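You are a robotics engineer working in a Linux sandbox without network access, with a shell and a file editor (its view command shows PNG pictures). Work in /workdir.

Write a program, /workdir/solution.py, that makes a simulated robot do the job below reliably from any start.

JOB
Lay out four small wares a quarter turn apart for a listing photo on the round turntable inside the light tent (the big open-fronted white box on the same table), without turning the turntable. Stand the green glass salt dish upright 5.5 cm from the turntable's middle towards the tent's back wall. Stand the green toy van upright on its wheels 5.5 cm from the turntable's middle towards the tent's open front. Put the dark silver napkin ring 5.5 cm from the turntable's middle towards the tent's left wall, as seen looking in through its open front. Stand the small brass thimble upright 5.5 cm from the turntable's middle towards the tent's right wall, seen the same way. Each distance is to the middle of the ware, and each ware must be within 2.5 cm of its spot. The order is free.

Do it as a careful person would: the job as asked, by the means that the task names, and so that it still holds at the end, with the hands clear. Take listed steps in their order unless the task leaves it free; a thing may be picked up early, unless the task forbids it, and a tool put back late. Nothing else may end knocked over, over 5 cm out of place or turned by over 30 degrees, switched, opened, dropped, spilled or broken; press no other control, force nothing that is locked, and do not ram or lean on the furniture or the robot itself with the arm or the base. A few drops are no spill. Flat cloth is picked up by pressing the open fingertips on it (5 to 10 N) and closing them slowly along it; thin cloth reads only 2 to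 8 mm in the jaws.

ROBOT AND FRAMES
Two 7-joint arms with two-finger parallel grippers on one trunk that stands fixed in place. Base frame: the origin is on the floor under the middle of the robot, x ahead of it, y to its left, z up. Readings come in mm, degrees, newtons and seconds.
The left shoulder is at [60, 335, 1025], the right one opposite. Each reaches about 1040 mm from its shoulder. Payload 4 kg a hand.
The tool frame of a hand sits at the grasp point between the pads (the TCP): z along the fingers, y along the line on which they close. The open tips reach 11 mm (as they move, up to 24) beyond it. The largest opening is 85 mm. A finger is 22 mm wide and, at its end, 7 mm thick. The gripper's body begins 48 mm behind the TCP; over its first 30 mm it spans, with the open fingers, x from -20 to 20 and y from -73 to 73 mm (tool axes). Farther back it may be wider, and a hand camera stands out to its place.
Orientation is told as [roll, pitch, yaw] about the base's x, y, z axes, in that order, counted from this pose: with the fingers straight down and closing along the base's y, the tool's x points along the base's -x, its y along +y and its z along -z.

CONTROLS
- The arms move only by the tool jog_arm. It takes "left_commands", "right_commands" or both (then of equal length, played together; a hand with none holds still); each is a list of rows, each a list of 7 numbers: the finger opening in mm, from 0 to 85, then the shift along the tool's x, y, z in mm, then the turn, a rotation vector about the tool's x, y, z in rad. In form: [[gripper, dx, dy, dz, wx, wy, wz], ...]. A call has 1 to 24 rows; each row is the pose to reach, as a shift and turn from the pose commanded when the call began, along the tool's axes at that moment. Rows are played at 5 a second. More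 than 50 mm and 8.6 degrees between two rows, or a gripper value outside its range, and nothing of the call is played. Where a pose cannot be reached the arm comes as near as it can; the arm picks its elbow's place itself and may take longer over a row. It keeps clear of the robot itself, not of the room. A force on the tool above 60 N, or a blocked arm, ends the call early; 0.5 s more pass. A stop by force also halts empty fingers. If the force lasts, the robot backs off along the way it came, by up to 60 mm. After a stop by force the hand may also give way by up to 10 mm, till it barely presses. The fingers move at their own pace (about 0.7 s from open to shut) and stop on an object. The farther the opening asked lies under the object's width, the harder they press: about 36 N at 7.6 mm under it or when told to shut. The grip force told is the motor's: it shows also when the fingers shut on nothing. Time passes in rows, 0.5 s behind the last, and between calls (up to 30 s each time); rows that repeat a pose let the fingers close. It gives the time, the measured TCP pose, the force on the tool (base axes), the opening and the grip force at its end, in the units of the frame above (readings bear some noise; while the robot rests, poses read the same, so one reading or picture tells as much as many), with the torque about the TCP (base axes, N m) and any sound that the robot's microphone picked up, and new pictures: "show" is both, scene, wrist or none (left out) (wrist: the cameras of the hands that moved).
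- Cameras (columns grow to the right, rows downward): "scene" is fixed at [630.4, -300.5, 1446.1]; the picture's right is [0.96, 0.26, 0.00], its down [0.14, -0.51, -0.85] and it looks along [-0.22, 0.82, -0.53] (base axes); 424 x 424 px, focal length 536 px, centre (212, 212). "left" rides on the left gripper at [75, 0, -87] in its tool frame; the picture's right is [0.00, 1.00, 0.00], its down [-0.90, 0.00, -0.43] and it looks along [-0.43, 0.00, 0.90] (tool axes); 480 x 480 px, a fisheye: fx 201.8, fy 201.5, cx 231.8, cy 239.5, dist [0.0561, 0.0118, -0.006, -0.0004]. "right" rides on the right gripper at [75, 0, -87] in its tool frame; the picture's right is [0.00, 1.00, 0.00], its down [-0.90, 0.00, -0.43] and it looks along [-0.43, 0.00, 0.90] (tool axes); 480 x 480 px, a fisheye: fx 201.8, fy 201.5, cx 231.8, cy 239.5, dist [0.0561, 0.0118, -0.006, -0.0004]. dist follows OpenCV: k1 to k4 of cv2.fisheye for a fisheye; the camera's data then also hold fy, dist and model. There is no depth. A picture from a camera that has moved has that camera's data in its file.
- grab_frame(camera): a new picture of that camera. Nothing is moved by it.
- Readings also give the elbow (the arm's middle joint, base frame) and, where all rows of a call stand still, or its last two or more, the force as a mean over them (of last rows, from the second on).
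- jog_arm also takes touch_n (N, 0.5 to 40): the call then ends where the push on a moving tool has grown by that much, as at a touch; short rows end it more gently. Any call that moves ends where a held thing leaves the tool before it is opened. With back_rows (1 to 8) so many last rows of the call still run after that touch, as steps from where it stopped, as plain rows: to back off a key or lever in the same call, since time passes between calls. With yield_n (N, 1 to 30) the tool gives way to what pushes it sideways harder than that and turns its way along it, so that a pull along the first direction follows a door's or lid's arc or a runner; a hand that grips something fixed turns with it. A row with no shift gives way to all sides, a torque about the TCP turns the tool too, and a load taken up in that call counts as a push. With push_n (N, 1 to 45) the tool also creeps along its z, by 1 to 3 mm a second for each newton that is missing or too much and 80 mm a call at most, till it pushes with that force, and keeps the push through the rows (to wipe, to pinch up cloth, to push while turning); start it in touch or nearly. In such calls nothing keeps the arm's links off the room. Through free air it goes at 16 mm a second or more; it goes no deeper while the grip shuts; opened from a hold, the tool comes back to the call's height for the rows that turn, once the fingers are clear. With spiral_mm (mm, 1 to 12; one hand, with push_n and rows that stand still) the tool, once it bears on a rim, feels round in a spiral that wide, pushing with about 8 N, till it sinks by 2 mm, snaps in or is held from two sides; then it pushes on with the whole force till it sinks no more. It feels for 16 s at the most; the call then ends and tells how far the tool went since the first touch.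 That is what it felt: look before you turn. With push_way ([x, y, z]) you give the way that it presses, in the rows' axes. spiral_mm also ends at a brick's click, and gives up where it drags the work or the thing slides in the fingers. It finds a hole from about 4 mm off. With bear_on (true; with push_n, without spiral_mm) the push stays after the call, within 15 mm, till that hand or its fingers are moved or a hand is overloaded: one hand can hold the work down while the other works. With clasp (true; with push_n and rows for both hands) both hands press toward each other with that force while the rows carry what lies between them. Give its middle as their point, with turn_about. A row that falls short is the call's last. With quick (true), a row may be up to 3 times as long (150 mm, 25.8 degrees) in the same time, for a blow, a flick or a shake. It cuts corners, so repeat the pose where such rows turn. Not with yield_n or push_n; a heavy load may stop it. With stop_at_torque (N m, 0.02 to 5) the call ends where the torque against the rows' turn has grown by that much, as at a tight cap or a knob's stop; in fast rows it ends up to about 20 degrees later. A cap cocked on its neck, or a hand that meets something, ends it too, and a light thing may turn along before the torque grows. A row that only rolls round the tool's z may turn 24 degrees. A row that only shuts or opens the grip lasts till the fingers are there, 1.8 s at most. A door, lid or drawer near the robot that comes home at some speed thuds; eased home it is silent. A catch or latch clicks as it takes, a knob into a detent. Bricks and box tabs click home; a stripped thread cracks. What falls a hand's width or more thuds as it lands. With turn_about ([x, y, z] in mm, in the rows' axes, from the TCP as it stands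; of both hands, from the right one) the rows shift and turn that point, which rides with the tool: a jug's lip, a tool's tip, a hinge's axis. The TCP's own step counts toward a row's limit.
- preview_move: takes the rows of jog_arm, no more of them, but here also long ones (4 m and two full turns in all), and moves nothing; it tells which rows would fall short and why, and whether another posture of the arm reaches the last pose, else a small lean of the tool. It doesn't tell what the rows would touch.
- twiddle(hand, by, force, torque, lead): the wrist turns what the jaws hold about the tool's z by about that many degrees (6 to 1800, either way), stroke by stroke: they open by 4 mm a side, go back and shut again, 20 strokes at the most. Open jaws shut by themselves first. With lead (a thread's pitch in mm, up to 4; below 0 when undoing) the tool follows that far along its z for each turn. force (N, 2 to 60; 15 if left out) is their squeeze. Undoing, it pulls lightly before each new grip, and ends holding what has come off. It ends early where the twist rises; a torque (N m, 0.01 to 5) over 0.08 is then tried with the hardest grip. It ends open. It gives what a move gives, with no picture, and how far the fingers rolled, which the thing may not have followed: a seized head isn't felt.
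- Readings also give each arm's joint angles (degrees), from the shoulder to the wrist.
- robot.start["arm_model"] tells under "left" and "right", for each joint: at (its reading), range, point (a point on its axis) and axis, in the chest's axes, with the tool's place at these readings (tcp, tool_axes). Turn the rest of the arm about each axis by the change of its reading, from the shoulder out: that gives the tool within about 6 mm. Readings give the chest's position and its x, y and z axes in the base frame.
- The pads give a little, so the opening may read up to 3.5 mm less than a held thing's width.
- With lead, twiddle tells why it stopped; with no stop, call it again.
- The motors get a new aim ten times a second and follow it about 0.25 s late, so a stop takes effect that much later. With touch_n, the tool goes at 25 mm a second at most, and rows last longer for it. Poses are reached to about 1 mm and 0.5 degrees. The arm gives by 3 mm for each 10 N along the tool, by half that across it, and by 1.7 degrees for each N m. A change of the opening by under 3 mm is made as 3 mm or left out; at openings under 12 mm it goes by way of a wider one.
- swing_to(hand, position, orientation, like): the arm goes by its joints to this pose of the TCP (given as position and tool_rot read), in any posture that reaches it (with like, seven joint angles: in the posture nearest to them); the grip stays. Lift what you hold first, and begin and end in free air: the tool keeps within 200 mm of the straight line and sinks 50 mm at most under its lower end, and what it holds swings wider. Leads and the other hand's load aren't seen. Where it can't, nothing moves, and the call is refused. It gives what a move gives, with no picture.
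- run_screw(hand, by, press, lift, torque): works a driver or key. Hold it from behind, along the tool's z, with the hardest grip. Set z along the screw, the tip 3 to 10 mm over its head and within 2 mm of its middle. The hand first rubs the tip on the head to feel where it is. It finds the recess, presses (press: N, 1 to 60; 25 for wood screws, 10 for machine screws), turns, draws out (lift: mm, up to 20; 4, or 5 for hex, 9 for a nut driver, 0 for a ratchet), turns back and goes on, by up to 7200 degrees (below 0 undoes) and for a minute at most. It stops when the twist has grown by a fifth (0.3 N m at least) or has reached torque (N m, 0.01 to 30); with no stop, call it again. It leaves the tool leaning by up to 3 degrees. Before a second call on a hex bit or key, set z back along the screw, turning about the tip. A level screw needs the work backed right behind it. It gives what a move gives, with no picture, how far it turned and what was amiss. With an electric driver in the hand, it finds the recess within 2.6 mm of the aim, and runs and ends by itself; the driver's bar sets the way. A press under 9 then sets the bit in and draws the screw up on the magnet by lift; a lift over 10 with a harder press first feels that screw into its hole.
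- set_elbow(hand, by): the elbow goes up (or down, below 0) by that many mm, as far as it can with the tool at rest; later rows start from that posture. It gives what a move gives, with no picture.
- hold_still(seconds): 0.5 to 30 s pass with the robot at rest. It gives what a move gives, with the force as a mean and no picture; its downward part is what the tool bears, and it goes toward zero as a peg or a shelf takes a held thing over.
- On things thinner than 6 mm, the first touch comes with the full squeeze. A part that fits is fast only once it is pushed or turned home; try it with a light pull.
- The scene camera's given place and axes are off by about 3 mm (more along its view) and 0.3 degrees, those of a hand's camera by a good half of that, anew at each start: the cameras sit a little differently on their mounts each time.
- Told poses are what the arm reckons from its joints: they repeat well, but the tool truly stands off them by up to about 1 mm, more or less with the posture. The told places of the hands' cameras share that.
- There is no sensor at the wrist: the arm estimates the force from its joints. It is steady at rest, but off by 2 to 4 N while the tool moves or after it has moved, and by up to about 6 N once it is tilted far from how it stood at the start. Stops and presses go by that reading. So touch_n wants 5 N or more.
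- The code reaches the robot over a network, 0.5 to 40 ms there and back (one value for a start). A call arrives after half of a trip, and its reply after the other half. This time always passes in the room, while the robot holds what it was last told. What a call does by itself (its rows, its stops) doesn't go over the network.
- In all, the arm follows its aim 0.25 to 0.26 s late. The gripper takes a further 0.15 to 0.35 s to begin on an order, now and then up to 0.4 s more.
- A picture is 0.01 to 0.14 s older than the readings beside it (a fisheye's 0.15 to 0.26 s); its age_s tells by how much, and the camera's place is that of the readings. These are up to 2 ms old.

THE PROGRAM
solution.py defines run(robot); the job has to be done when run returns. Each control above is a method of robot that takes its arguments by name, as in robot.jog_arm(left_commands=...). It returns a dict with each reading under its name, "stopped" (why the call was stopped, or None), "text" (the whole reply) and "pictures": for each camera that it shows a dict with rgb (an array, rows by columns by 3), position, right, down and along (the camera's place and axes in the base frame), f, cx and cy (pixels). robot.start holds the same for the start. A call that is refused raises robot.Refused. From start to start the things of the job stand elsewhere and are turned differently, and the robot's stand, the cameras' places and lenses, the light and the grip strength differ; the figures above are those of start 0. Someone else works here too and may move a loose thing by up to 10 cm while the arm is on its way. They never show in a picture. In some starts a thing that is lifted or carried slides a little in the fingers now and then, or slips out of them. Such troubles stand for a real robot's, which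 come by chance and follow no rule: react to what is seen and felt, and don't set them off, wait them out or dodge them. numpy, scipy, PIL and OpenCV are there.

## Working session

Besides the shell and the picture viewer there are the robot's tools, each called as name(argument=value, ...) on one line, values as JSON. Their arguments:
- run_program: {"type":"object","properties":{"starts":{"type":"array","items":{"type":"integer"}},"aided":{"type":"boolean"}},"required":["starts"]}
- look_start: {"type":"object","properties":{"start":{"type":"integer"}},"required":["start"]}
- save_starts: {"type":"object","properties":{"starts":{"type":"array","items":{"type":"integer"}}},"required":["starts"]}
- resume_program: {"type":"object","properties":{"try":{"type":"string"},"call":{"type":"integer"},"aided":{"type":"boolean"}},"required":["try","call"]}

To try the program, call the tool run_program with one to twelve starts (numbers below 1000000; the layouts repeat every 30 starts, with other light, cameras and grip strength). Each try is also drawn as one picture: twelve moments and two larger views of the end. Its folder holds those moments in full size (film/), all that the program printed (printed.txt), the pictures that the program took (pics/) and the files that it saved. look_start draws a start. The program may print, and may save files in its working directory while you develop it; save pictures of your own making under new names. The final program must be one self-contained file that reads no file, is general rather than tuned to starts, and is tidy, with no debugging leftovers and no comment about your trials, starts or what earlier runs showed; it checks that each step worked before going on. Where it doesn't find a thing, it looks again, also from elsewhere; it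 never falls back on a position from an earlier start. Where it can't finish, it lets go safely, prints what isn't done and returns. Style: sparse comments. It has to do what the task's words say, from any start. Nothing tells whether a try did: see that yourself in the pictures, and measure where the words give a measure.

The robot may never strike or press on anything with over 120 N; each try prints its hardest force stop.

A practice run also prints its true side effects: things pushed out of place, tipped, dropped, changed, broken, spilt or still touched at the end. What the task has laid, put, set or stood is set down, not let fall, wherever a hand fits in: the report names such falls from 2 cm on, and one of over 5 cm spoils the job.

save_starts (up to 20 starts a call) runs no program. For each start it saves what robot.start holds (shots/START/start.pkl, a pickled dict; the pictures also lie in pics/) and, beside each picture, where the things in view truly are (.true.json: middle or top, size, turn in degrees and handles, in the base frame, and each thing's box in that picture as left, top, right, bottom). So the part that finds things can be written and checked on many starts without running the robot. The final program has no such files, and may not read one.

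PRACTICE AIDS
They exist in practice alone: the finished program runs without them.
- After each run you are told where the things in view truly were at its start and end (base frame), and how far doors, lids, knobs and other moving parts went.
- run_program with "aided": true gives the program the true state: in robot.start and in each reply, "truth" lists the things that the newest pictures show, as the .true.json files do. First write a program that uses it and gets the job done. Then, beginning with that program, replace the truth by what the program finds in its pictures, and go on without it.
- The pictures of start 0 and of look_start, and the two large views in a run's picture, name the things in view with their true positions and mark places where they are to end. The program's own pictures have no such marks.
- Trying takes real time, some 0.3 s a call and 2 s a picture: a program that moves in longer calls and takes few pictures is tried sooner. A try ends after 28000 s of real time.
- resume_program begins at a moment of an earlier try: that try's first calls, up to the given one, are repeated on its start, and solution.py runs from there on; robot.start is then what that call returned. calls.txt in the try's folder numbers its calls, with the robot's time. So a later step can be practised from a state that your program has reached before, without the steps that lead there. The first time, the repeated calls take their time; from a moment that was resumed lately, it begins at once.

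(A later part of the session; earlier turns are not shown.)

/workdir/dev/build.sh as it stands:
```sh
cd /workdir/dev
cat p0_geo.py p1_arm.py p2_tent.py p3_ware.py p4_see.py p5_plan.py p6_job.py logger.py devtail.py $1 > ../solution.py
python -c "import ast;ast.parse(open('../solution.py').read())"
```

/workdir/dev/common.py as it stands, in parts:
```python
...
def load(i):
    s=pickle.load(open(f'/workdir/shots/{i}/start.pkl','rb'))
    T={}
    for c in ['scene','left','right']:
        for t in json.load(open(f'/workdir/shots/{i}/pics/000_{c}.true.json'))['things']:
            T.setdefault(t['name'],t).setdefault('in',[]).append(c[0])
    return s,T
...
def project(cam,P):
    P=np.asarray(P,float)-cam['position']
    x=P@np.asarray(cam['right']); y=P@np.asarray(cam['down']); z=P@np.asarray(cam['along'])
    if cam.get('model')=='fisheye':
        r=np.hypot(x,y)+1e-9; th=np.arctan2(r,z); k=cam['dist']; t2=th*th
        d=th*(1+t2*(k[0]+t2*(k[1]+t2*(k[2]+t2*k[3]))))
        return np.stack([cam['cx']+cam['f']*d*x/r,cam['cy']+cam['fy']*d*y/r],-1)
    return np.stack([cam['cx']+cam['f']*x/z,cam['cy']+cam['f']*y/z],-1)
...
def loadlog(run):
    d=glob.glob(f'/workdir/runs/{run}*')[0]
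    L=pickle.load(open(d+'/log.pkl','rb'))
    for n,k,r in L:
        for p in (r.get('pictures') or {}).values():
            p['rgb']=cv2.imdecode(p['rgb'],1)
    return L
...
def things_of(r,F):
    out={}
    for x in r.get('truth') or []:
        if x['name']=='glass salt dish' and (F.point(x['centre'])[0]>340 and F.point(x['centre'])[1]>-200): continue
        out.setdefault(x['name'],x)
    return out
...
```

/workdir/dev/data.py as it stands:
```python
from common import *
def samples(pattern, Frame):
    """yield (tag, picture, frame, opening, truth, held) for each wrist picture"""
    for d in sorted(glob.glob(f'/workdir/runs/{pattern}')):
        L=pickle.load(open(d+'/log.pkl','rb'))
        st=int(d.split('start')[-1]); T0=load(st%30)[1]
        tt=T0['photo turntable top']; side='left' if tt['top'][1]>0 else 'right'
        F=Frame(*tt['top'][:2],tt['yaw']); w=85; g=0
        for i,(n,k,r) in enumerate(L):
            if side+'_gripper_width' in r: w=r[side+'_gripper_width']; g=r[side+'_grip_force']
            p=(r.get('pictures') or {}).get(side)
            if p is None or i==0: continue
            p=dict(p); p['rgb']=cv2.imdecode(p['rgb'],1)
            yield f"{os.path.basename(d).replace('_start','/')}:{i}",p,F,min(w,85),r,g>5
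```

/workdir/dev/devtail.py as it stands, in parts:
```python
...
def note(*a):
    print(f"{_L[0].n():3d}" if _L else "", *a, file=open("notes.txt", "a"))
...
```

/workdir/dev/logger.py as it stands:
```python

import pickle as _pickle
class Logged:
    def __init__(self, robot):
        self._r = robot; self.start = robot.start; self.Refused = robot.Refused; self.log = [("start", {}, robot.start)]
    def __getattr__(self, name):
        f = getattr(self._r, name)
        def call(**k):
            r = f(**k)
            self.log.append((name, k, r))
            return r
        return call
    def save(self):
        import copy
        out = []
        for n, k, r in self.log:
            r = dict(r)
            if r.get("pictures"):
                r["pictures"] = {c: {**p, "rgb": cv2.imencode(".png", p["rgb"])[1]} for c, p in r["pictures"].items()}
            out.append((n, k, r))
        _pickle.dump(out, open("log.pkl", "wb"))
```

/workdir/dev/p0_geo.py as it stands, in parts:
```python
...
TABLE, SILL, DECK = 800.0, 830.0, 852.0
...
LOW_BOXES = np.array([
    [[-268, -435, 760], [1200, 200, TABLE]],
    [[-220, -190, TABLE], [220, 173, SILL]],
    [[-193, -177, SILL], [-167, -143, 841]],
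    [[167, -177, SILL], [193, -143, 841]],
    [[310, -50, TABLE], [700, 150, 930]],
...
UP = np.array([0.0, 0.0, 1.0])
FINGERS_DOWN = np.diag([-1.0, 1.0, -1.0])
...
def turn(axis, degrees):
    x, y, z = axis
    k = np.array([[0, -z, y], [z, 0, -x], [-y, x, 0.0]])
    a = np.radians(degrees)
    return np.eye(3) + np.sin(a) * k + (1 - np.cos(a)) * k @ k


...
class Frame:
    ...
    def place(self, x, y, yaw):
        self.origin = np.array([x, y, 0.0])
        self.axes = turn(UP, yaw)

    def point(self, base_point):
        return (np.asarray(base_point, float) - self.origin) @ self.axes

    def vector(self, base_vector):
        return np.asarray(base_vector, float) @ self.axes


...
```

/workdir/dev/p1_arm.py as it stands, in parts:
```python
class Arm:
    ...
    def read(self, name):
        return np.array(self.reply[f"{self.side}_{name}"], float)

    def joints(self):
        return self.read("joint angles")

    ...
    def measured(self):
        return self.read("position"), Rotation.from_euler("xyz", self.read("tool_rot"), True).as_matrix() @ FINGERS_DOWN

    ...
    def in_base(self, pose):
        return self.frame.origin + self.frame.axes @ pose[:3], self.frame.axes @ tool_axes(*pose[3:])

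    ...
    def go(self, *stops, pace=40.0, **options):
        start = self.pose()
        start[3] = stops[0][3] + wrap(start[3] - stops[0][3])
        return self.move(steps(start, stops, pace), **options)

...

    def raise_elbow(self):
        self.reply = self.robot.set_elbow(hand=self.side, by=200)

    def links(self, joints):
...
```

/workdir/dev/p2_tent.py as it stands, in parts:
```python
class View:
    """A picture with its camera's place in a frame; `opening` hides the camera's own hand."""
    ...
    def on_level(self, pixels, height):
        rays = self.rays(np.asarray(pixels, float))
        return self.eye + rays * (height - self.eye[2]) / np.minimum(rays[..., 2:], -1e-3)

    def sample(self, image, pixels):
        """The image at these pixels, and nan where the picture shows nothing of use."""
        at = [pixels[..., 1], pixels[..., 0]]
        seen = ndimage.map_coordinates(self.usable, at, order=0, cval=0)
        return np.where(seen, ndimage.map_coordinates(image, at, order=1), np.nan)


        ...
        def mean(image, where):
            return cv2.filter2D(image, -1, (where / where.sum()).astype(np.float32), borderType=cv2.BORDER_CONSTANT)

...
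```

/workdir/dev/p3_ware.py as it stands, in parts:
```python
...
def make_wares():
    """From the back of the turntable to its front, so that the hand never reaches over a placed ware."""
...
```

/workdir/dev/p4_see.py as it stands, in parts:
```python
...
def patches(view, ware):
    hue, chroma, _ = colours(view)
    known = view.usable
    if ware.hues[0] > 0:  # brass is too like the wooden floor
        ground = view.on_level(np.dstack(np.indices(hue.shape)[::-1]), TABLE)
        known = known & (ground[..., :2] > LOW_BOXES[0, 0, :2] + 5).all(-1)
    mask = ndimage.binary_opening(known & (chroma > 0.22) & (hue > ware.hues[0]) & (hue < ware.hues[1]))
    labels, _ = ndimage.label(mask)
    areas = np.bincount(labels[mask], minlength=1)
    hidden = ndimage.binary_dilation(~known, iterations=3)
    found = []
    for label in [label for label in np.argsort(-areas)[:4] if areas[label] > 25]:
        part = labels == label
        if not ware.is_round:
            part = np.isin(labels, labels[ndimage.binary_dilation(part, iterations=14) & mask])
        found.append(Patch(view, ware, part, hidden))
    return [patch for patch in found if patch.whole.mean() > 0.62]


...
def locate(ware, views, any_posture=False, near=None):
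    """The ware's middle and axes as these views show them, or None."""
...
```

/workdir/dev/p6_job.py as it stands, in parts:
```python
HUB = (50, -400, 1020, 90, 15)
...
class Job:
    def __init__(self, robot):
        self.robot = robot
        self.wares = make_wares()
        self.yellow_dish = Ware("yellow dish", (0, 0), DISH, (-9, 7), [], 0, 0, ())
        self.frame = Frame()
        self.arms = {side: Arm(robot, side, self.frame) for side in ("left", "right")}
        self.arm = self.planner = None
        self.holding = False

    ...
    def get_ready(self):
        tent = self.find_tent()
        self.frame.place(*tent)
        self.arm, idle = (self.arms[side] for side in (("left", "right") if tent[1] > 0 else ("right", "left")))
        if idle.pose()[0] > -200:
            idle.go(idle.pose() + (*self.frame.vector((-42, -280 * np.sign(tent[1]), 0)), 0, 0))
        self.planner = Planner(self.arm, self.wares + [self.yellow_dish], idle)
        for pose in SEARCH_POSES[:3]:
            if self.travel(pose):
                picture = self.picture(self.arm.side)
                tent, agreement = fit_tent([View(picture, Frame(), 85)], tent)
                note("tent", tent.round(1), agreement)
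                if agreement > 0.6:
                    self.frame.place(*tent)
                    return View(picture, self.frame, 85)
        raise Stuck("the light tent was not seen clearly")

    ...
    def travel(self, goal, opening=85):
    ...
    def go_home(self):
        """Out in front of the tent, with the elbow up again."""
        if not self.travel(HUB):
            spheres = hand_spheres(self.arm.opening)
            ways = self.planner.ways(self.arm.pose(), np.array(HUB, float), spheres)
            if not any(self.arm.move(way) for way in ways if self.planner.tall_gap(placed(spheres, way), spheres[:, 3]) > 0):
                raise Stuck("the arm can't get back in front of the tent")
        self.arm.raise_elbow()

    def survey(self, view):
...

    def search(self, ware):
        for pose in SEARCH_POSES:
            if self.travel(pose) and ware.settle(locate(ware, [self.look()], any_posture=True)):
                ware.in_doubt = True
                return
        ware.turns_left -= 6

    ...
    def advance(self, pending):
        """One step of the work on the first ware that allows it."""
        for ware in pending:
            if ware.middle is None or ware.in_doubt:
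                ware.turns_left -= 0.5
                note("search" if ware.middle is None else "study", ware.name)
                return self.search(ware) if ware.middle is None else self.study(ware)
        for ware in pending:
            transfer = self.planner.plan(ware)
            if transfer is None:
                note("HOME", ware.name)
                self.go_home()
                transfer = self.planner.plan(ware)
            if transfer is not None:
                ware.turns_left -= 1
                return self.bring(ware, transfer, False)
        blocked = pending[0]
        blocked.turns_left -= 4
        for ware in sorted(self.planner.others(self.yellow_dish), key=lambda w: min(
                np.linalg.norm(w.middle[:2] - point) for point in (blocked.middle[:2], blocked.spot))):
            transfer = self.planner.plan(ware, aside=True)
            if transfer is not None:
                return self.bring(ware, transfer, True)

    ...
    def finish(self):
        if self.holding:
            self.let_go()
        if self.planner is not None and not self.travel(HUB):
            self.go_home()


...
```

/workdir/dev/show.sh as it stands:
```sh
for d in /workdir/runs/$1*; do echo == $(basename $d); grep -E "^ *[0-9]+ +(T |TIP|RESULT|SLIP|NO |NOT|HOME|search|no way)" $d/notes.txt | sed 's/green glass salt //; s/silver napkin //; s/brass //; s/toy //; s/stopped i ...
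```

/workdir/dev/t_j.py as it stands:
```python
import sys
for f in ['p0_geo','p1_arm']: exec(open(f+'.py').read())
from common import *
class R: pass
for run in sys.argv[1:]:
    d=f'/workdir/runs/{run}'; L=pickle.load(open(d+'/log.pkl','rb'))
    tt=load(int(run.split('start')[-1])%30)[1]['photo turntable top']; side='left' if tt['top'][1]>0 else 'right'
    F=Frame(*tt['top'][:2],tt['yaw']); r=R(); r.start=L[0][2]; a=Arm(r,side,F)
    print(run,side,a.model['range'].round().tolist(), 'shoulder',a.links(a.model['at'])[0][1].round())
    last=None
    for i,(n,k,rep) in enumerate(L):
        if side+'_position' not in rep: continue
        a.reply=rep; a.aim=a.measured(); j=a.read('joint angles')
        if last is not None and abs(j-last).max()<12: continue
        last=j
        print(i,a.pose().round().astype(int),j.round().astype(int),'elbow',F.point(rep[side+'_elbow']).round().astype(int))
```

```bash
cd /workdir/dev; python t_j.py 009_start54 | head -60; sh show.sh 009_start54 | grep -v "no way" | head -40
```

```text
009_start54 right [[-175.0, 175.0], [-126.0, 126.0], [-175.0, 175.0], [2.0, 145.0], [-175.0, 175.0], [-117.0, 117.0], [-175.0, 175.0]] shoulder [ 175. -652. 1025.]
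0 [  95 -218 1071  -45    0] [ -19   18   24   80   -7   82 -138] elbow [ 116 -529 1423]
1 [  48 -439 1033   90   12] [ -1 -15   4 123  10  63 -44] elbow [ 248 -726 1432]
4 [-121 -360  893   90   25] [ 13  20  -3 123  44  33 -97] elbow [  54 -576 1422]
7 [-123 -465  871   90   25] [  30   19   -4  130   48   35 -120] elbow [  38 -614 1422]
10 [ -72 -360  910   90   25] [ 10  13   0 128  42  31 -90] elbow [  96 -597 1435]
13 [  43 -401 1020   90   15] [ -1 -10   6 123  12  56 -43] elbow [ 227 -705 1439]
15 [-123 -314  916   90    1] [ -1  26   4  98  -2  55 -39] elbow [  45 -516 1402]
17 [-123 -315  830   90    1] [ -1  34   4 104  -3  41 -38] elbow [  12 -480 1374]
21 [  33 -331  882   72   12] [  2  15  20 127   6  30 -51] elbow [  91 -573 1430]
22 [ -26 -286  869   31   40] [  41   47   51  106    5   50 -105] elbow [-139 -624 1308]
28 [  -3 -353  878   90   25] [ 37  15  44 140  30  11 -69] elbow [  58 -631 1430]
31 [-103 -399  866   90   25] [ 51  23  40 131  22  19 -80] elbow [   2 -665 1410]
34 [ -52 -353  910   90   25] [ 42  13  41 131  24  24 -68] elbow [  72 -641 1434]
37 [   4 -316  897  -27  -20] [  4  17  43 128 -48  38 -86] elbow [  82 -567 1427]
38 [   4 -316  859  -27  -20] [ -8  21  30 131 -57  31 -77] elbow [  84 -528 1417]
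41 [ -12 -314  870   -6   -8] [  3  24  34 118 -32  43 -89] elbow [  44 -532 1407]
47 [  -3 -371  874   90   25] [ 39  14  43 142  40  11 -82] elbow [  64 -635 1431]
53 [ -54 -371  910   90   25] [ 42  12  36 132  30  25 -78] elbow [  84 -642 1436]
59 [-108 -418  870   90   25] [ 51  21  34 131  29  22 -91] elbow [  15 -664 1416]
62 [ -58 -372  910   90   25] [ 42  12  36 132  30  26 -78] elbow [  82 -642 1436]
65 [  44 -401 1020   90   15] [ 39 -16  37 124  23  60 -57] elbow [ 280 -659 1431]
66 [  43 -401 1020   90   15] [ 19 -12  22 123  17  58 -49] elbow [ 249 -687 1437]
67 [  -8 -327  926  180   10] [  6  17  38 116 -26  52  92] elbow [  77 -569 1426]
69 [  -8 -327  830  180   10] [ -2  28  30 123 -41  37 108] elbow [  38 -504 1395]
73 [ -70 -193  888  107   30] [ 23  32  50 119 -67  19  49] elbow [ -35 -562 1380]
75 [ -70 -193  954  107   30] [ 34  28  66 114 -50  30  33] elbow [ -29 -606 1392]
79 [-117 -327  890   90   25] [ 62  43  80 122 -51  36   0] elbow [-113 -731 1326]
82 [ -17 -372  870   90   25] [ 62  30  78 142 -56  17  16] elbow [ -35 -709 1388]
85 [-117 -432  864   90   25] [ 82  47  84 132 -53  34  -9] elbow [ -86 -830 1308]
88 [-116 -309  888   90   50] [ 66  44  62 134 -70  -7   5] elbow [-110 -754 1323]
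89 [-116 -309  851   90   50] [ 57  45  46 134 -63 -18  -6] elbow [-125 -708 1320]
93 [-116 -309  887   90   50] [ 66  44  61 134 -72  -8   6] elbow [-110 -753 1323]
94 [-115 -327  875   90   25] [ 61  45  79 123 -55  35   4] elbow [-123 -727 1318]
97 [ -16 -372  865   90   25] [ 62  31  77 142 -60  17  20] elbow [ -43 -706 1383]
100 [-116 -432  862   90   25] [ 81  47  85 132 -54  35  -7] elbow [ -90 -831 1305]
103 [ -96 -281  889  180   45] [-77  50 -62 117  -2  21  79] elbow [ 348 -388 1298]
109 [-119 -326  871   90   25] [  -4   25  -19  121 -122  -34   74] elbow [  57 -517 1406]
112 [ -19 -370  863   90   25] [  -6   16  -14  140 -109  -25   62] elbow [ 100 -559 1429]
115 [-119 -430  862   90   25] [  10   23  -22  129 -120  -38   54] elbow [  41 -556 1413]
118 [  43 -401 1020   90   15] [ -12  -10   -3  123 -170  -56  140] elbow [ 216 -715 1439]
120 [-143 -280  908    0   45] [   4   60  -17   53 -144 -109   27] elbow [ -98 -410 1238]
126 [-119 -325  876   90   25] [ -17   29  -37  120 -115  -44   68] elbow [  82 -476 1395]
129 [ -21 -371  865   90   25] [ -22   19  -34  139 -106  -32   58] elbow [ 124 -528 1424]
132 [-120 -431  861   90   25] [  -3   27  -39  129 -115  -46   49] elbow [  50 -513 1402]
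135 [-106 -272  889   30  -35] [ -67   61  -71   94 -155  -57   74] elbow [ 315 -320 1236]
141 [-119 -326  871   90   25] [ -30   38  -58  120 -105  -56   60] elbow [ 112 -409 1362]
144 [ -20 -370  864   90   25] [ -40   28  -60  138 -100  -46   52] elbow [ 162 -459 1398]
147 [-119 -430  861   90   25] [ -16   35  -59  129 -108  -58   42] elbow [  61 -443 1372]
150 [-105 -279  889    0  -35] [ -72   49  -67  114 -153  -28   44] elbow [ 323 -380 1305]
156 [-123 -325  871   90   25] [ -30   39  -59  119 -105  -58   60] elbow [ 109 -402 1356]
159 [ -23 -370  863   90   25] [-41  30 -63 138 -99 -49  51] elbow [ 164 -445 1390]
162 [-123 -430  860   90   25] [ -16   37  -61  128 -107  -61   41] elbow [  57 -431 1364]
165 [-126 -301  888   90   45] [-14  39 -49 127 -86 -68  34] elbow [  43 -426 1355]
171 [-125 -323  876   90   25] [ -29   38  -58  118 -107  -57   62] elbow [ 109 -409 1361]
174 [ -25 -368  865   90   25] [ -40   29  -61  138 -100  -47   52] elbow [ 161 -456 1396]
177 [-126 -428  862   90   25] [ -15   36  -59  127 -108  -60   42] elbow [  56 -439 1368]
180 [-153 -284  888   15   50] [   4   62  -28   60 -130 -109   27] elbow [-106 -407 1224]
186 [-127 -321  874   90   25] [ -25   34  -50  118 -109  -51   64] elbow [  98 -431 1375]
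189 [ -28 -366  864   90   25] [ -34   25  -51  137 -102  -41   54] elbow [ 143 -481 1407]
== 009_start54
 12 T study t dish true [-114,-314,814] 0 est ([-116,-313,814],0,0)
 22 TIP dish 39 [ -19. -285. 870. 31. 39.]
 36 T study t dish true [5,-311,822] 66 est ([-0,-309,823],68,-27)
 41 SLIP [ -5. -313. 870. -7. -8.] 47.9 row 6 (right hand): the held thing left the tool; the comman
 55 T study t dish true [3,-327,814] 0 est ([-1,-327,814],0,0)
 55 RESULT dish 12
 64 T study t dish true [3,-327,814] 0 est ([-1,-327,814],0,0)
 73 TIP dish 20 [ -62. -192. 888. 107. 30.]
 87 T study t dish true [-106,-282,814] 180 est ([-109,-281,813],180,0)
 91 NO GRIP None
102 T study t dish true [-108,-281,814] 180 est ([-111,-280,813],180,0)
106 NO GRIP None
117 T study t dish true [-111,-280,814] 180 est ([-113,-279,813],180,0)
117 HOME dish
123 NO GRIP None
134 T study t dish no truth [-112.61158068 -279.23149899 813. ]
138 NO GRIP None
149 T study t dish true [-112,-280,814] 180 est ([-115,-279,813],180,0)
153 NO GRIP row 3 (right hand): the held thing left the tool; the commanded pose is now the measured
164 T study t dish true [-115,-277,814] 180 est ([-118,-277,813],180,0)
168 NO GRIP None
179 T study t dish true [-117,-276,814] 180 est ([-120,-275,813],180,0)
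183 NO GRIP None
194 T study t dish true [-117,-276,814] 180 est ([-120,-275,813],180,0)
198 NO GRIP None
209 T study t dish true [-118,-274,814] 180 est ([-121,-274,813],180,0)
213 NO GRIP None
224 T study t dish true [-118,-275,814] 180 est ([-121,-274,813],180,0)
224 RESULT dish 0
233 T study n ring no truth [ 46.41445496 -365.8005922 812.5 ]
235 TIP none
235 RESULT ring 14
244 T study n ring no truth [ 45.6422532 -365.34459929 812.5 ]
246 TIP none
246 RESULT ring 14
255 T study n ring no truth [ 45.6930004 -365.34848302 812.5 ]
257 TIP none
257 RESULT ring 14
257 HOME ringException ignored on flushing sys.stdout:
BrokenPipeError: [Errno 32] Broken pipe
```

```bash
cd /workdir/dev; python t_j.py 009_start54 | tail -4; grep -n "^ *25[5-8]" ../runs/009_start54/calls.txt | cut -c1-150
python - <<'E'
from common import *
L=loadlog('009_start54'); print(L[0][2].keys()); print(L[0][2]['arm_model']['right'])
E
cat > x_swing.py <<'E'

def _run(robot):
    print(robot.start.keys(), file=open("notes.txt","a"))
    F=Frame(643,-672,-135)
    a=Arm(robot,"right",F)
    note(a.pose().round(), a.joints())
    for pose in [(50,-400,1020,90,15),(50,-330,1060,90,40),(50,-260,1100,90,60)]:
        pose=np.array(pose,float)
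        note("go",a.go(pose),a.pose().round(),a.joints())
        p,ax=a.in_base(pose)
        rpy=Rotation.from_matrix(ax@FINGERS_DOWN.T).as_euler("xyz",True)
        try:
            r=robot.swing_to(hand="right",position=p.tolist(),orientation=rpy.tolist(),like=[-1,-10,6,123,12,56,-43])
            a.reply=r; a.aim=a.measured()
            note(r["text"][:300],a.pose().round(),a.joints(),r["t"])
            break
        except robot.Refused as e:
            note("refused",e)
E
sh build.sh x_swing.py
```

```text
479 [ -8 -72 945  90  25] [ -44   35  -32   89 -138  -44  128] elbow [ 171 -416 1372]
482 [ -88 -122  942   90   25] [ -32   34  -31   92 -134  -46  114] elbow [ 124 -428 1377]
485 [  72 -122  940   90   25] [ -56   27  -35  104 -139  -35  132] elbow [ 214 -470 1401]
488 [  42 -402 1019   90   15] [ -35  -11  -22  123 -175  -55  146] elbow [ 190 -735 1437]
255:255 569.5 s grab_frame
256:256 572.0 s jog_arm
257:257 573.5 s set_elbow
258:258 599.7 s jog_arm
dict_keys(['stopped', 'text', 't', 'left_position', 'left_tool_rot', 'left_contact_force', 'left_torque', 'left_gripper_width', 'left_grip_force', 'left_joint angles', 'left_elbow', 'right_position', 'right_tool_rot', 'right_contact_force', 'right_torque', 'right_gripper_width', 'right_grip_force', 'right_joint angles', 'right_elbow', 'chest position', 'chest axes', 'truth', 'pictures', 'arm_model'])
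{'at': [-19.0, 18.53, 23.46, 80.55, -7.41, 82.41, -137.63], 'range': [[-175.0, 175.0], [-126.0, 126.0], [-175.0, 175.0], [2.0, 145.0], [-175.0, 175.0], [-117.0, 117.0], [-175.0, 175.0]], 'point': [[60.0, -330.0, -128.4], [58.3, -335.1, 0.0], [119.4, -362.9, 199.5], [186.8, -379.9, 398.1], [343.7, -514.3, 369.8], [421.5, -584.9, 355.9], [421.8, -584.6, 188.4]], 'axis': [[0.0, 0.0, 1.0], [0.3256, 0.9455, 0.0], [-0.3005, 0.1035, -0.9482], [0.6555, 0.7445, -0.1265], [-0.7328, 0.6676, 0.1319], [0.6736, 0.7391, 0.0014], [-0.0011, -0.0009, 1.0]], 'slides': [False, False, False, False, False, False, False], 'tcp': [421.9, -584.5, 46.4], 'tool_axes': [[-1.0, -0.0004, -0.0011], [-0.0004, 1.0, 0.0009], [0.0011, 0.0009, -1.0]]}
```

resume_program(try="009_start54", call=257, aided=true)

```text
start 54: the program ran to its end; ended at 588 s after 2 calls; force stops 0; side effects: salt dish tipped; salt dish was dropped, not set down; glass salt dish was let fall 5 cm into its place; picture: runs/011_start54/film.png
truly, at the start (base frame, mm): glass salt dish middle [506.0, -364.0, 814.0], turned 135.0 degrees; photo turntable top top [643.0, -672.0, 852.0], turned -135.0 degrees; silver napkin ring middle [363.0, -443.0, 812.0], turned -51.0 degrees; brass thimble middle [410.0, -489.0, 812.0], turned -118.0 degrees; toy van middle [243.0, -511.0, 817.0], turned 135.0 degrees; photo turntable middle [643.0, -672.0, 842.0], turned to -0.0 degrees (shut 0.0, open 180.0); turntable switch middle [403.0, -686.0, 836.0], turned to -7.0 degrees (shut -7.0, open 7.0); light tent middle [637.0, -665.0, 1015.0], turned -135.0 degrees; microwave timer dial middle [645.0, 159.0, 949.0], turned to -0.0 degrees (shut 0.0, open 300.0); tent light switch middle [658.0, -432.0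, 836.0], turned to -7.0 degrees (shut -7.0, open 7.0); ultraviolet box power switch middle [360.0, -897.0, 860.0], turned to -7.0 degrees (shut -7.0, open 7.0); microwave door middle [502.0, 341.0, 993.0], turned to 0.0 degrees (shut 0.0, open 100.0)
truly, at the end (base frame, mm): 
truly, parts that move: photo turntable turns from 0 (shut) to 180 (open) degrees: -0 at the start, -0 to -0 on the way, -0 at the end; turntable switch turns from -7 (shut) to 7 (open) degrees: -7 at the start, -7 to -7 on the way, -7 at the end; microwave timer dial turns from 0 (shut) to 300 (open) degrees: -0 at the start, -0 to -0 on the way, -0 at the end; tent light switch turns from -7 (shut) to 7 (open) degrees: -7 at the start, -7 to -7 on the way, -7 at the end; ultraviolet box power switch turns from -7 (shut) to 7 (open) degrees: -7 at the start, -7 to -7 on the way, -7 at the end; microwave door turns from 0 (shut) to 100 (open) degrees: 0 at the start, 0 to 0 on the way, 0 at the end
```

```bash
cd /workdir/dev; cut -c1-600 ../runs/011_start54/notes.txt; python t_log.py 009_start54 88 93; python t_log.py 009_start54 103 108 | cut -c1-150;python t_log.py 009_start54 165 169 | cut -c1-150; python t_log.py 009_start54 135 139 | cut -c1-150; python t_log.py 009_start54 150 154 | cut -c1-150
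```

```text
dict_keys(['stopped', 'text', 't', 'left_position', 'left_tool_rot', 'left_contact_force', 'left_torque', 'left_gripper_width', 'left_grip_force', 'left_joint angles', 'left_elbow', 'right_position', 'right_tool_rot', 'right_contact_force', 'right_torque', 'right_gripper_width', 'right_grip_force', 'right_joint angles', 'right_elbow', 'right hand out of reach, approached as far as the arm can', 'chest position', 'chest axes', 'truth', 'pictures', 'arm_model'])
  0 [  42. -401. 1019.   90.   15.] [-150.9   11.5 -145.1  122.2 -160.7  -56.8  131.9]
  1 go True [  50. -400. 1020.   90.   15.] [-150.9   12.4 -144.1  122.4 -160.3  -57.   132.7]
  2 t: 588.4
left_position: [454.2, -74.6, 1059.2]
left_tool_rot: [-0.1, -0.1, 0.0]
left_contact_force: [-0.2, -1.2, 1.3]
left_torque: [0.13, 0.18, 0.15]
left_gripper_width: 85.0
left_grip_force: 0.0
left_joint angles: [46.2, 36.4, 1.2, 52.7, -0.7, 90.8, 134.8]
left_elbow: [237.1, 154.0, 1363.3]
right_p [  50. -400. 1020.   90.   15.] [ -2.9 -11.2   6.3 123.4  11.9  56.  -41.1] 588.4
88 jog_arm n=9 t=135.4 [-116.2, -309.2, 888.1, 90.1, 49.8] w=84.7 g=0.0 F=[-1.6, 0.8, 0.8]  []
89 jog_arm n=1 t=136.3 [-115.9, -308.9, 850.9, 89.9, 50.0] w=84.7 g=0.0 F=[0.5, -0.2, 2.7]  []
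90 jog_arm n=6 t=138.0 [-116.5, -309.0, 823.0, 90.1, 50.0] w=84.7 g=0.0 F=[-1.5, -1.3, 2.5]  []
91 jog_arm n=3 t=139.7 [-116.5, -309.1, 823.1, 90.0, 50.0] w=47.9 g=0.5 F=[-1.8, -1.1, 2.5]  []
92 jog_arm n=3 t=141.6 [-116.5, -309.1, 823.1, 90.0, 50.0] w=84.0 g=0.1 F=[-2.1, -1.1, 2.4]  []
93 jog_arm n=4 t=143.7 [-115.9, -309.1, 887.3, 90.1, 50.0] w=84.0 g=0.0 F=[-1.3, -0.8, 2.7]  []
103 jog_arm n=18 t=168.2 [-95.7, -281.0, 888.8, 180.1, 44.8] w=84.0 g=0.0 F=[1.1, -2.1, 0.6]  []
104 jog_arm n=1 t=169.1 [-96.1, -281.6, 851.3, 180.1, 44.8] w=84.0 g=0.0 F=[0.1, -3.3, 1.0]  []
105 jog_arm n=6 t=170.8 [-96.0, -280.9, 823.2, 180.1, 44.9] w=84.0 g=0.0 F=[0.1, -2.5, 1.3]  []
106 jog_arm n=3 t=172.4 [-96.0, -280.9, 823.7, 180.1, 45.0] w=48.3 g=1.3 F=[-0.6, -2.5, 3.0]  []
107 jog_arm n=3 t=173.9 [-95.9, -280.9, 823.7, 180.1, 45.0] w=84.0 g=0.0 F=[-0.3, -2.4, 1.2]  []
108 jog_arm n=4 t=175.2 [-95.7, -280.5, 889.4, 180.1, 44.9] w=84.0 g=0.0 F=[0.4, -3.7, -0.3]  []
165 jog_arm n=5 t=344.5 [-125.6, -301.4, 887.5, 90.0, 45.0] w=84.7 g=0.0 F=[-1.8, -0.6, 1.9]  []
166 jog_arm n=1 t=346.0 [-125.3, -301.8, 851.6, 89.9, 45.0] w=84.7 g=0.1 F=[-1.1, -1.1, 3.0]  []
167 jog_arm n=6 t=347.7 [-125.4, -300.9, 823.2, 89.9, 45.0] w=84.7 g=0.1 F=[-1.0, -0.3, 2.1]  []
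168 jog_arm n=3 t=349.4 [-125.4, -300.9, 823.2, 89.9, 45.0] w=47.6 g=0.3 F=[-0.5, -0.4, 2.7]  []
169 jog_arm n=3 t=351.1 [-125.4, -300.9, 823.2, 89.9, 45.0] w=84.7 g=0.0 F=[-0.5, -0.4, 2.5]  []
135 jog_arm n=17 t=250.6 [-105.6, -272.2, 889.0, 30.1, -34.9] w=84.0 g=0.1 F=[1.3, -3.0, 0.1]  []
136 jog_arm n=1 t=251.5 [-105.4, -272.0, 852.1, 30.2, -35.0] w=84.0 g=0.1 F=[1.6, -1.8, 0.3]  []
137 jog_arm n=6 t=253.2 [-105.3, -272.3, 824.1, 30.1, -35.0] w=84.0 g=0.0 F=[1.1, -1.5, -0.3]  []
138 jog_arm n=3 t=254.9 [-104.8, -272.1, 825.5, 30.1, -35.0] w=50.8 g=20.3 F=[2.8, -1.4, 1.9]  []
139 jog_arm n=3 t=256.6 [-104.9, -272.2, 824.6, 30.1, -35.0] w=84.0 g=0.1 F=[1.8, -2.2, 0.4]  []
150 jog_arm n=16 t=294.3 [-105.0, -279.0, 889.4, 0.0, -35.1] w=84.0 g=0.1 F=[0.8, -2.3, 2.3]  []
151 jog_arm n=1 t=295.0 [-105.4, -280.2, 852.7, 0.2, -35.2] w=84.0 g=0.1 F=[0.6, -2.9, 0.2]  []
152 jog_arm n=6 t=296.7 [-104.9, -279.6, 824.5, 0.1, -35.1] w=84.0 g=0.0 F=[0.3, -2.1, 0.0]  []
153 jog_arm n=3 t=298.8 [-104.7, -279.7, 824.6, 0.3, -35.2] w=57.7 g=1.5 F=[1.6, -1.6, -0.2] stopped in row 3 (right hand): the held thing left the to
154 jog_arm n=3 t=300.5 [-104.9, -279.2, 824.9, 0.2, -35.3] w=84.7 g=0.0 F=[1.1, -1.5, -0.1]  []
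```

```bash
cd /workdir/dev; python - <<'E'
from common import *
L=loadlog('009_start54')
for t in L[0][2]['truth']:
    if 'turntable' in t['name'] or 'dish' in t['name']: print(t)
E
cat > x_turn.py <<'E'

_move = Arm.move
_last = [0.0]
def move(self, poses, **o):
    ok = _move(self, poses, **o)
    p = self.pose()
    if np.hypot(*p[:2]) < 110 and p[2] < 960:
        r = self.robot.grab_frame(camera=self.side)
        T = {t["name"]: t for t in r["truth"]}
        if "photo turntable" in T:
            a = [v for k, v in T["photo turntable"].items() if k in ("at", "turned_to", "value", "angle")]
            near = min((t for t in r["truth"] if "tilt" in t and "centre" in t), key=lambda t: np.linalg.norm(self.frame.point(t["centre"]) - p[:3]))
            note("TT", a, "touch" * ("touch_n" in o), self.opening, ok, p.round(1), self.frame.vector(self.read("contact_force")).round(1), near["name"][-4:], self.frame.point(near["centre"]).round(1), near["tilt"])
    return ok
Arm.move = move
E
```

```text
{'name': 'glass salt dish', 'centre': [506.0, -364.0, 814.0], 'size': [60.0, 60.0, 28.0], 'yaw': 135.0, 'tilt': 0, 'foot_top_z': [800.0, 828.0]}
{'name': 'photo turntable top', 'top': [643.0, -672.0, 852.0], 'size': [140.0, 140.0], 'yaw': -135.0}
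{'name': 'photo turntable', 'centre': [643.0, -672.0, 842.0], 'moves': 'turns', 'axis': [0.0, 0.0, 1.0], 'pivot': [643.0, -672.0, 840.0], 'now': -0.0, 'shut_open': [0.0, 180.0]}
{'name': 'turntable switch', 'centre': [403.0, -686.0, 836.0], 'handles': [[396.0, -679.0, 839.0]], 'moves': 'turns', 'axis': [-0.71, -0.71, 0.0], 'pivot': [403.0, -686.0, 834.0], 'now': -7.0, 'shut_open': [-7.0, 7.0]}
```

```bash
cd /workdir/dev; python - <<'E'
import re
s=open('p4_see.py').read()
s=s.replace('''    known = view.usable
    if ware.hues[0] > 0:  # brass is too like the wooden floor
        ground = view.on_level(np.dstack(np.indices(hue.shape)[::-1]), TABLE)
        known = known & (ground[..., :2] > LOW_BOXES[0, 0, :2] + 5).all(-1)
''','''    known, least_whole = view.usable, 0.62
    if ware.hues[0] > 0:  # brass is too like the wooden floor, so only its part against the table counts
        ground = view.on_level(np.dstack(np.indices(hue.shape)[::-1]), TABLE)
        known, least_whole = known & (ground[..., :2] > LOW_BOXES[0, 0, :2] + 4).all(-1), 0.4
''').replace("patch.whole.mean() > 0.62]","patch.whole.mean() > least_whole]")
open('p4_see.py','w').write(s)
E
cat > t_loc.py <<'E'
import sys,time
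for f in ['p0_geo','p2_tent','p3_ware','p4_see']: exec(open(f+'.py').read())
from data import *
def note(*a): pass
W=make_wares(); which=[int(c) for c in sys.argv[2]]; anyp=len(sys.argv)>3
res={i:dict(ok=[],miss=[],false=[]) for i in which}
for tag,p,F,op,r,held in samples(sys.argv[1],Frame):
    if held: continue
    v=View(p,F,op); T=things_of(r,F)
    if not T: T={k:dict(t) for k,t in load(int(tag.split('/')[1].split(':')[0])%30)[1].items()}
    for i in which:
        w=W[i]; t=T.get(w.name.replace('green ','')); c=F.point(t['centre']) if t else None
        if t and t['tilt']>3 and not anyp: continue
        pose=locate(w,[v],any_posture=anyp)
        vis=0 if t is None else np.isfinite(v.sample(v.light,v.project(w.hull@(turn(UP,t['yaw'])@F.axes.T).T+c))).mean()
        if pose is None:
            if vis>0.95 and np.linalg.norm(c-v.eye)<450: res[i]['miss'].append((tag,c.round().tolist(),round(np.linalg.norm(c-v.eye))))
        elif c is None or np.linalg.norm(pose[0]-c)>9: res[i]['false'].append((tag,pose[0].round().tolist(),None if c is None else c.round().tolist(),round(vis,1)))
        else: res[i]['ok'].append(np.linalg.norm(pose[0]-c))
for i in which:
    R=res[i]; print(W[i].name,len(R['ok']),np.percentile(R['ok'] or [0],[50,90,100]).round(1),'miss',len(R['miss']),R['miss'][:8]); print('  false',len(R['false']),R['false'][:10])
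E
python t_loc.py 010_start200 2; python t_loc.py '00[567]*' 2
```

```text
brass thimble 9 [3.5 3.8 3.8] miss 1 [('010/200:55', [116.0, -423.0, 812.0], 392)]
  false 0 []
brass thimble 289 [2.2 4.7 8.3] miss 3 [('005/17:38', [261.0, -112.0, 812.0], 423), ('006/47:45', [261.0, -112.0, 812.0], 423), ('007/47:38', [261.0, -112.0, 812.0], 425)]
  false 2 [('005/29:22', [223.0, -418.0, 812.0], [235.0, -423.0, 812.0], np.float64(0.7)), ('005/6:49', [215.0, -308.0, 812.0], [252.0, -332.0, 812.0], np.float64(0.0))]
```

```bash
cd /workdir/dev; python - <<'E'
s=open('p1_arm.py').read()
s=s.replace('''    def raise_elbow(self):
        self.reply = self.robot.set_elbow(hand=self.side, by=200)
''','''    def swing(self, pose, joints):
        """Takes up the posture nearest to `joints`."""
        point, axes = self.in_base(pose)
        angles = Rotation.from_matrix(axes @ FINGERS_DOWN.T).as_euler("xyz", True)
        try:
            self.reply = self.robot.swing_to(hand=self.side, position=point.tolist(), orientation=angles.tolist(),
                                             like=joints.tolist())
        except self.robot.Refused:
            return False
        self.aim = self.measured()
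        return True
''')
open('p1_arm.py','w').write(s)
s=open('p6_job.py').read()
s=s.replace('''        """Out in front of the tent, with the elbow up again."""
''','''        """Out in front of the tent, and back into the arm's first posture."""
''').replace('''        self.arm.raise_elbow()
''','''        if abs(self.arm.joints() - self.home_joints).max() > 30:
            note("  SWING", self.arm.joints())
            self.arm.swing(np.array(HUB, float), self.home_joints)
            note("  SWUNG", self.arm.joints())

    def is_twisted(self):
        change = self.arm.joints() - self.home_joints
        return max(abs(change[0]), abs(change[2])) > 65 or self.arm.joints()[5] < 0
''').replace('''                    self.frame.place(*tent)
                    return View''','''                    self.frame.place(*tent)
                    self.home_joints = self.arm.joints()
                    return View''').replace("self.arm = self.planner = None","self.arm = self.planner = self.home_joints = None").replace('''        """One step of the work on the first ware that allows it."""
''','''        """One step of the work on the first ware that allows it."""
        if self.is_twisted():
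            self.go_home()
''').replace('''    def search(self, ware):
''','''    def search(self, ware):
        self.go_home()
''').replace("if self.planner is not None and not self.travel(HUB):","if self.home_joints is not None and not self.travel(HUB):")
open('p6_job.py','w').write(s)
s=open('x_turn.py').read().replace('''[v for k, v in T["photo turntable"].items() if k in ("at", "turned_to", "value", "angle")]''','T["photo turntable"]["now"]')
open('x_turn.py','w').write(s)
E
sh build.sh x_turn.py
```

```text
(no output)
```

run_program(starts=[204,206,200], aided=true)

```text
start 204: the program ran to its end; ended at 184 s after 159 calls; force stops 0; side effects: none; picture: runs/012_start204/film.png
truly, at the start (base frame, mm): glass salt dish middle [506.0, -364.0, 814.0], turned 135.0 degrees; photo turntable top top [643.0, -672.0, 852.0], turned -135.0 degrees; silver napkin ring middle [363.0, -443.0, 812.0], turned -51.0 degrees; brass thimble middle [410.0, -489.0, 812.0], turned -118.0 degrees; toy van middle [243.0, -511.0, 817.0], turned 135.0 degrees; photo turntable middle [643.0, -672.0, 842.0], turned to -0.0 degrees (shut 0.0, open 180.0); microwave timer dial middle [645.0, 159.0, 949.0], turned to -0.0 degrees (shut 0.0, open 300.0); turntable switch middle [403.0, -686.0, 836.0], turned to -7.0 degrees (shut -7.0, open 7.0); tent light switch middle [658.0, -432.0, 836.0], turned to -7.0 degrees (shut -7.0, open 7.0); light tent middle [637.0, -665.0, 1015.0], turned -135.0 degrees; microwave door middle [502.0, 341.0, 993.0], turned to 0.0 degrees (shut 0.0, open 100.0)
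truly, at the end (base frame, mm): glass salt dish middle [682.0, -710.0, 866.0], turned 143.0 degrees; photo turntable top top [643.0, -672.0, 852.0], turned -134.0 degrees; silver napkin ring middle [680.0, -633.0, 864.0], turned 12.0 degrees; brass thimble middle [604.0, -712.0, 864.0], turned -70.0 degrees; toy van middle [603.0, -634.0, 869.0], turned -45.0 degrees; photo turntable middle [643.0, -672.0, 842.0], turned to 1.0 degrees (shut 0.0, open 180.0); turntable switch middle [403.0, -686.0, 836.0], turned to -7.0 degrees (shut -7.0, open 7.0); microwave timer dial middle [645.0, 159.0, 949.0], turned to -0.0 degrees (shut 0.0, open 300.0); tent light switch middle [658.0, -432.0, 836.0], turned to -7.0 degrees (shut -7.0, open 7.0); microwave door middle [502.0, 341.0, 993.0], turned to 0.0 degrees (shut 0.0, open 100.0); light tent middle [637.0, -665.0, 1015.0], turned -135.0 degrees
truly, parts that move: photo turntable turns from 0 (shut) to 180 (open) degrees: -0 at the start, -0 to 1 on the way, 1 at the end; microwave timer dial turns from 0 (shut) to 300 (open) degrees: -0 at the start, -0 to -0 on the way, -0 at the end; turntable switch turns from -7 (shut) to 7 (open) degrees: -7 at the start, -7 to -7 on the way, -7 at the end; tent light switch turns from -7 (shut) to 7 (open) degrees: -7 at the start, -7 to -7 on the way, -7 at the end; microwave door turns from 0 (shut) to 100 (open) degrees: 0 at the start, 0 to 0 on the way, 0 at the end; ultraviolet box power switch turns from -7 (shut) to 7 (open) degrees: -7 at the start, -7 to -7 on the way, -7 at the end; ultraviolet box lid turns from 0 (shut) to 100 (open) degrees: -0 at the start, -0 to -0 on the way, -0 at the end
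All four wares are on their spots.

start 206: the program ran to its end; ended at 134 s after 105 calls; force stops 0; side effects: none; picture: runs/012_start206/film.png
truly, at the start (base frame, mm): glass salt dish middle [294.0, 591.0, 814.0], turned 46.0 degrees; photo turntable top top [636.0, 608.0, 852.0], turned -45.0 degrees; silver napkin ring middle [419.0, 378.0, 812.0], turned 143.0 degrees; brass thimble middle [529.0, 351.0, 812.0], turned 125.0 degrees; toy van middle [492.0, 204.0, 817.0], turned -135.0 degrees; photo turntable middle [636.0, 608.0, 842.0], turned to -0.0 degrees (shut 0.0, open 180.0); tent light switch middle [396.0, 622.0, 836.0], turned to -7.0 degrees (shut -7.0, open 7.0); light tent middle [630.0, 602.0, 1015.0], turned -45.0 degrees; turntable switch middle [651.0, 368.0, 836.0], turned to -7.0 degrees (shut -7.0, open 7.0)
truly, at the end (base frame, mm): glass salt dish middle [676.0, 646.0, 866.0], turned -28.0 degrees; photo turntable top top [636.0, 608.0, 852.0], turned -45.0 degrees; silver napkin ring middle [599.0, 647.0, 864.0], turned 113.0 degrees; brass thimble middle [677.0, 569.0, 864.0], turned 125.0 degrees; toy van middle [598.0, 569.0, 869.0], turned -134.0 degrees; photo turntable middle [636.0, 608.0, 842.0], turned to -0.1 degrees (shut 0.0, open 180.0); turntable switch middle [651.0, 368.0, 836.0], turned to -7.0 degrees (shut -7.0, open 7.0); tent light switch middle [396.0, 622.0, 836.0], turned to -7.0 degrees (shut -7.0, open 7.0); light tent middle [630.0, 602.0, 1015.0], turned -45.0 degrees
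truly, parts that move: photo turntable turns from 0 (shut) to 180 (open) degrees: -0 at the start, -0.2 to 0.1 on the way, -0.1 at the end; tent light switch turns from -7 (shut) to 7 (open) degrees: -7 at the start, -7 to -7 on the way, -7 at the end; turntable switch turns from -7 (shut) to 7 (open) degrees: -7 at the start, -7 to -7 on the way, -7 at the end; ultraviolet box lid turns from 0 (shut) to 100 (open) degrees: -0 at the start, -0 to -0 on the way, -0 at the end; ultraviolet box power switch turns from -7 (shut) to 7 (open) degrees: -7 at the start, -7 to -7 on the way, -7 at the end
All four wares are on their spots.

start 200: the program ran to its end; ended at 154 s after 131 calls; force stops 0; side effects: none; picture: runs/012_start200/film.png
truly, at the start (base frame, mm): glass salt dish middle [379.0, 451.0, 814.0], turned 135.0 degrees; photo turntable top top [672.0, 643.0, 852.0], turned -45.0 degrees; silver napkin ring middle [467.0, 435.0, 812.0], turned 46.0 degrees; brass thimble middle [455.0, 262.0, 812.0], turned 102.0 degrees; toy van middle [619.0, 318.0, 817.0], turned -135.0 degrees; photo turntable middle [672.0, 643.0, 842.0], turned to -0.0 degrees (shut 0.0, open 180.0); tent light switch middle [432.0, 658.0, 836.0], turned to -7.0 degrees (shut -7.0, open 7.0); light tent middle [665.0, 637.0, 1015.0], turned -45.0 degrees; turntable switch middle [686.0, 403.0, 836.0], turned to -7.0 degrees (shut -7.0, open 7.0)
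truly, at the end (base frame, mm): glass salt dish middle [710.0, 685.0, 866.0], turned 71.0 degrees; photo turntable top top [672.0, 643.0, 852.0], turned -46.0 degrees; silver napkin ring middle [632.0, 687.0, 864.0], turned 45.0 degrees; brass thimble middle [709.0, 608.0, 864.0], turned 83.0 degrees; toy van middle [631.0, 607.0, 869.0], turned -135.0 degrees; photo turntable middle [672.0, 643.0, 842.0], turned to -1.2 degrees (shut 0.0, open 180.0); turntable switch middle [686.0, 403.0, 836.0], turned to -7.0 degrees (shut -7.0, open 7.0); tent light switch middle [432.0, 658.0, 836.0], turned to -7.0 degrees (shut -7.0, open 7.0); light tent middle [665.0, 637.0, 1015.0], turned -45.0 degrees
truly, parts that move: photo turntable turns from 0 (shut) to 180 (open) degrees: -0 at the start, -1.6 to 0.5 on the way, -1.2 at the end; tent light switch turns from -7 (shut) to 7 (open) degrees: -7 at the start, -7 to -7 on the way, -7 at the end; turntable switch turns from -7 (shut) to 7 (open) degrees: -7 at the start, -7 to -7 on the way, -7 at the end; ultraviolet box lid turns from 0 (shut) to 100 (open) degrees: -0 at the start, -0 to -0 on the way, -0 at the end; ultraviolet box power switch turns from -7 (shut) to 7 (open) degrees: -7 at the start, -7 to -7 on the way, -7 at the end
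All four wares are on their spots.
```

```bash
cd /workdir/dev; for s in 204 200; do echo == $s; grep -E "TT|SLIP|SW|touch \[" ../runs/012_start$s/notes.txt | tr -s ' ' | sed 's/\[ /[/g; s/ \]/]/g' | cut -c1-125 | grep -v " 85 True"; done
```

```text
== 204
 17 TT -0.0 48.000000000000014 True [0. 53.1 905.8 90. 30.] [-1.1 -0.6 -1.7] dish [-0.9 54.3 889.] 2
 19 TT 0.0 touch 48.000000000000014 True [0. 53.1 881.8 90. 30.] [-0.3 -1.6 1.7] dish [-0.9 54.3 866.] 2
 21 TT 0.1 74.00000000000001 True [0. 53.1 881.8 90. 30.] [-0.1 -1.5 0.9] dish [-0.9 54.3 866.] 0
 23 TT 0.1 74.00000000000001 True [0. 53.1 946.8 90. 30.] [-0.5 -1.3 -0.8] dish [-0.9 54.3 866.] 0
 26 SWING [1.9 -11.6 9.6 123.7 13.5 56. -43.9]
 27 SWUNG [49.1 -18.8 43.7 124.3 27.9 62.3 -62.7]
 41 TT 0.1 29.999999999999943 True [-55. -4.6 901. 90. 20.] [0.3 -0.4 -0.9] ring [-5.51e+01 -5.00e-01 8.78e+02] 0
 43 TT 0.6 touch 29.999999999999943 False [-55.3 -4.4 886.1 89.9 19.9] [-1.1 0.1 -0.5] ring [-5.65e+01 -5.00e-01 8.65e+02] 0
 43 touch [-0.3 0.1 5.1 -0.1 -0.1] [0.9 0.7 -0.5] stopped in row 10 (right hand): the force on the tool changed by as much as
 45 TT 0.7 55.99999999999994 True [-55.3 -4.4 886.1 89.9 19.9] [-0.3 0.3 -0.6] ring [-55.8 -1.2 864.] 0
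 47 TT 0.7 55.99999999999994 True [-55.3 -4.4 951.1 89.9 19.9] [0.5 -1.3 -1.1] tent [-2. -9.4 1015.] 0
 50 SWING [4.6 -11.7 11.9 123.6 14. 56.4 -44.6]
 51 SWUNG [49.6 -18.9 43.9 124.3 28.2 62.5 -63.2]
 63 SLIP [55. -192. 882. 90. 20.] 8.8 stopped in row 9 (right hand): the held thing left the tool; the commanded pose is now 
114 TT 0.7 8.999999999999979 True [55. -5.6 902.4 90. 20.] [-0.8 -0.4 -1.1] mble [5.45e+01 8.00e-01 8.84e+02] 0
116 TT 0.9 touch 8.999999999999979 True [55. -5.6 882.4 90. 20.] [-1.6 -0.4 -0.8] mble [5.45e+01 8.00e-01 8.64e+02] 0
118 TT 0.9 34.99999999999998 True [55. -5.6 882.4 90. 20.] [-1.6 -0.5 -0.7] mble [5.45e+01 8.00e-01 8.64e+02] 0
120 TT 0.9 34.99999999999998 True [55. -5.6 947.4 90. 20.] [0.1 -0.3 -1.9] mble [5.45e+01 8.00e-01 8.64e+02] 0
123 SWING [10.8 -12.1 16.7 123.9 15.8 56.6 -46.5]
124 SWUNG [49.4 -18.6 43.8 124.2 27.9 62.5 -62.7]
139 TT 0.9 25.0 True [-0. -57.6 932.7 90. 15.] [-0.6 0.4 -3.3] van [4.00e-01 -5.53e+01 9.19e+02] 1
142 TT 1.0 touch 25.0 True [-0. -57.6 882.7 90. 15.] [-0.2 0.4 1.3] van [4.00e-01 -5.53e+01 8.69e+02] 1
144 TT 1.0 51.0 True [-0. -57.6 882.7 90. 15.] [0.3 0.3 0.1] van [4.00e-01 -5.53e+01 8.69e+02] 0
146 TT 1.0 51.0 True [-0. -57.6 947.7 90. 15.] [0.6 0.6 -1.] van [4.00e-01 -5.53e+01 8.69e+02] 0
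== 200
 18 TT -0.0 48.0 True [-0. 53.1 905.8 90. 30.] [0.3 -1.5 -1.4] dish [0. 55.2 889.] 0
 20 TT 0.0 touch 48.0 True [-0. 53.1 881.8 90. 30.] [0.7 -0.3 -3.] dish [0. 55.2 866.] 0
 22 TT 0.2 74.0 True [-0. 53.1 881.8 90. 30.] [0.7 -0.3 -3.2] dish [0. 55.2 866.] 0
 24 TT 0.2 74.0 True [-0. 53.1 946.8 90. 30.] [0.1 -1.4 -3.1] dish [0. 55.2 866.] 0
 39 TT 0.2 30.0 True [-55. -4.6 901. 90. 20.] [0.2 1.3 -2.2] ring [-55.3 1.6 884.] 0
 41 TT 0.1 touch 30.0 True [-55. -4.6 881. 90. 20.] [0.6 -1.6 1.1] ring [-5.53e+01 2.00e-01 8.65e+02] 0
 43 TT 0.0 56.0 True [-55. -4.6 881. 90. 20.] [0.7 -1.6 1.] ring [-5.53e+01 2.00e-01 8.64e+02] 0
 45 TT 0.0 56.0 True [-55. -4.6 946. 90. 20.] [0.8 -0.4 -2.2] ring [-5.53e+01 2.00e-01 8.64e+02] 0
 61 TT 0.0 9.0 False [54. -86.4 902.5 90.1 19.9] [1.5 -1.8 -1.2] mble [55.4 -115.3 842.] 0
 61 SLIP [54. -86. 902. 90. 20.] 8.1 stopped in row 8 (left hand): the held thing left the tool; the commanded pose is now th
 63 TT 0.0 35.0 True [54. -86.4 902.5 90.1 19.9] [0.5 -1.5 -1.8] mble [55.4 -115.3 842.] 0
 89 TT 0.0 9.000000000000007 True [55. -5.6 902.7 90. 20.] [0.1 -1.5 -1.5] mble [5.57e+01 6.00e-01 8.82e+02] 2
 91 TT 0.5 touch 9.000000000000007 True [55. -5.6 882.4 90. 20.] [0.4 -2. 2.9] mble [55. 2.8 864.] 2
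 93 TT -1.6 35.00000000000001 True [55. -5.6 882.4 90. 20.] [2.4 -0.6 -1.6] mble [5.50e+01 -1.00e-01 8.64e+02] 0
 95 TT -1.6 35.00000000000001 True [55. -5.6 947.4 90. 20.] [-0.2 -1.5 -2.2] mble [5.50e+01 -1.00e-01 8.64e+02] 0
111 TT -1.6 25.0 True [0. -57.6 928.7 90. 15.] [-1.4 -0.4 -2.7] van [4.00e-01 -5.58e+01 9.15e+02] 0
114 TT -1.3 touch 25.0 True [0. -57.6 882.7 90. 15.] [0.6 0.4 -1.1] van [4.00e-01 -5.58e+01 8.69e+02] 0
116 TT -1.2 51.0 True [0. -57.6 882.7 90. 15.] [0.7 0.3 -0.9] van [4.00e-01 -5.58e+01 8.69e+02] 0
118 TT -1.2 51.0 True [0. -57.6 947.7 90. 15.] [1.1 -1.1 -1.6] van [4.00e-01 -5.58e+01 8.69e+02] 0
```

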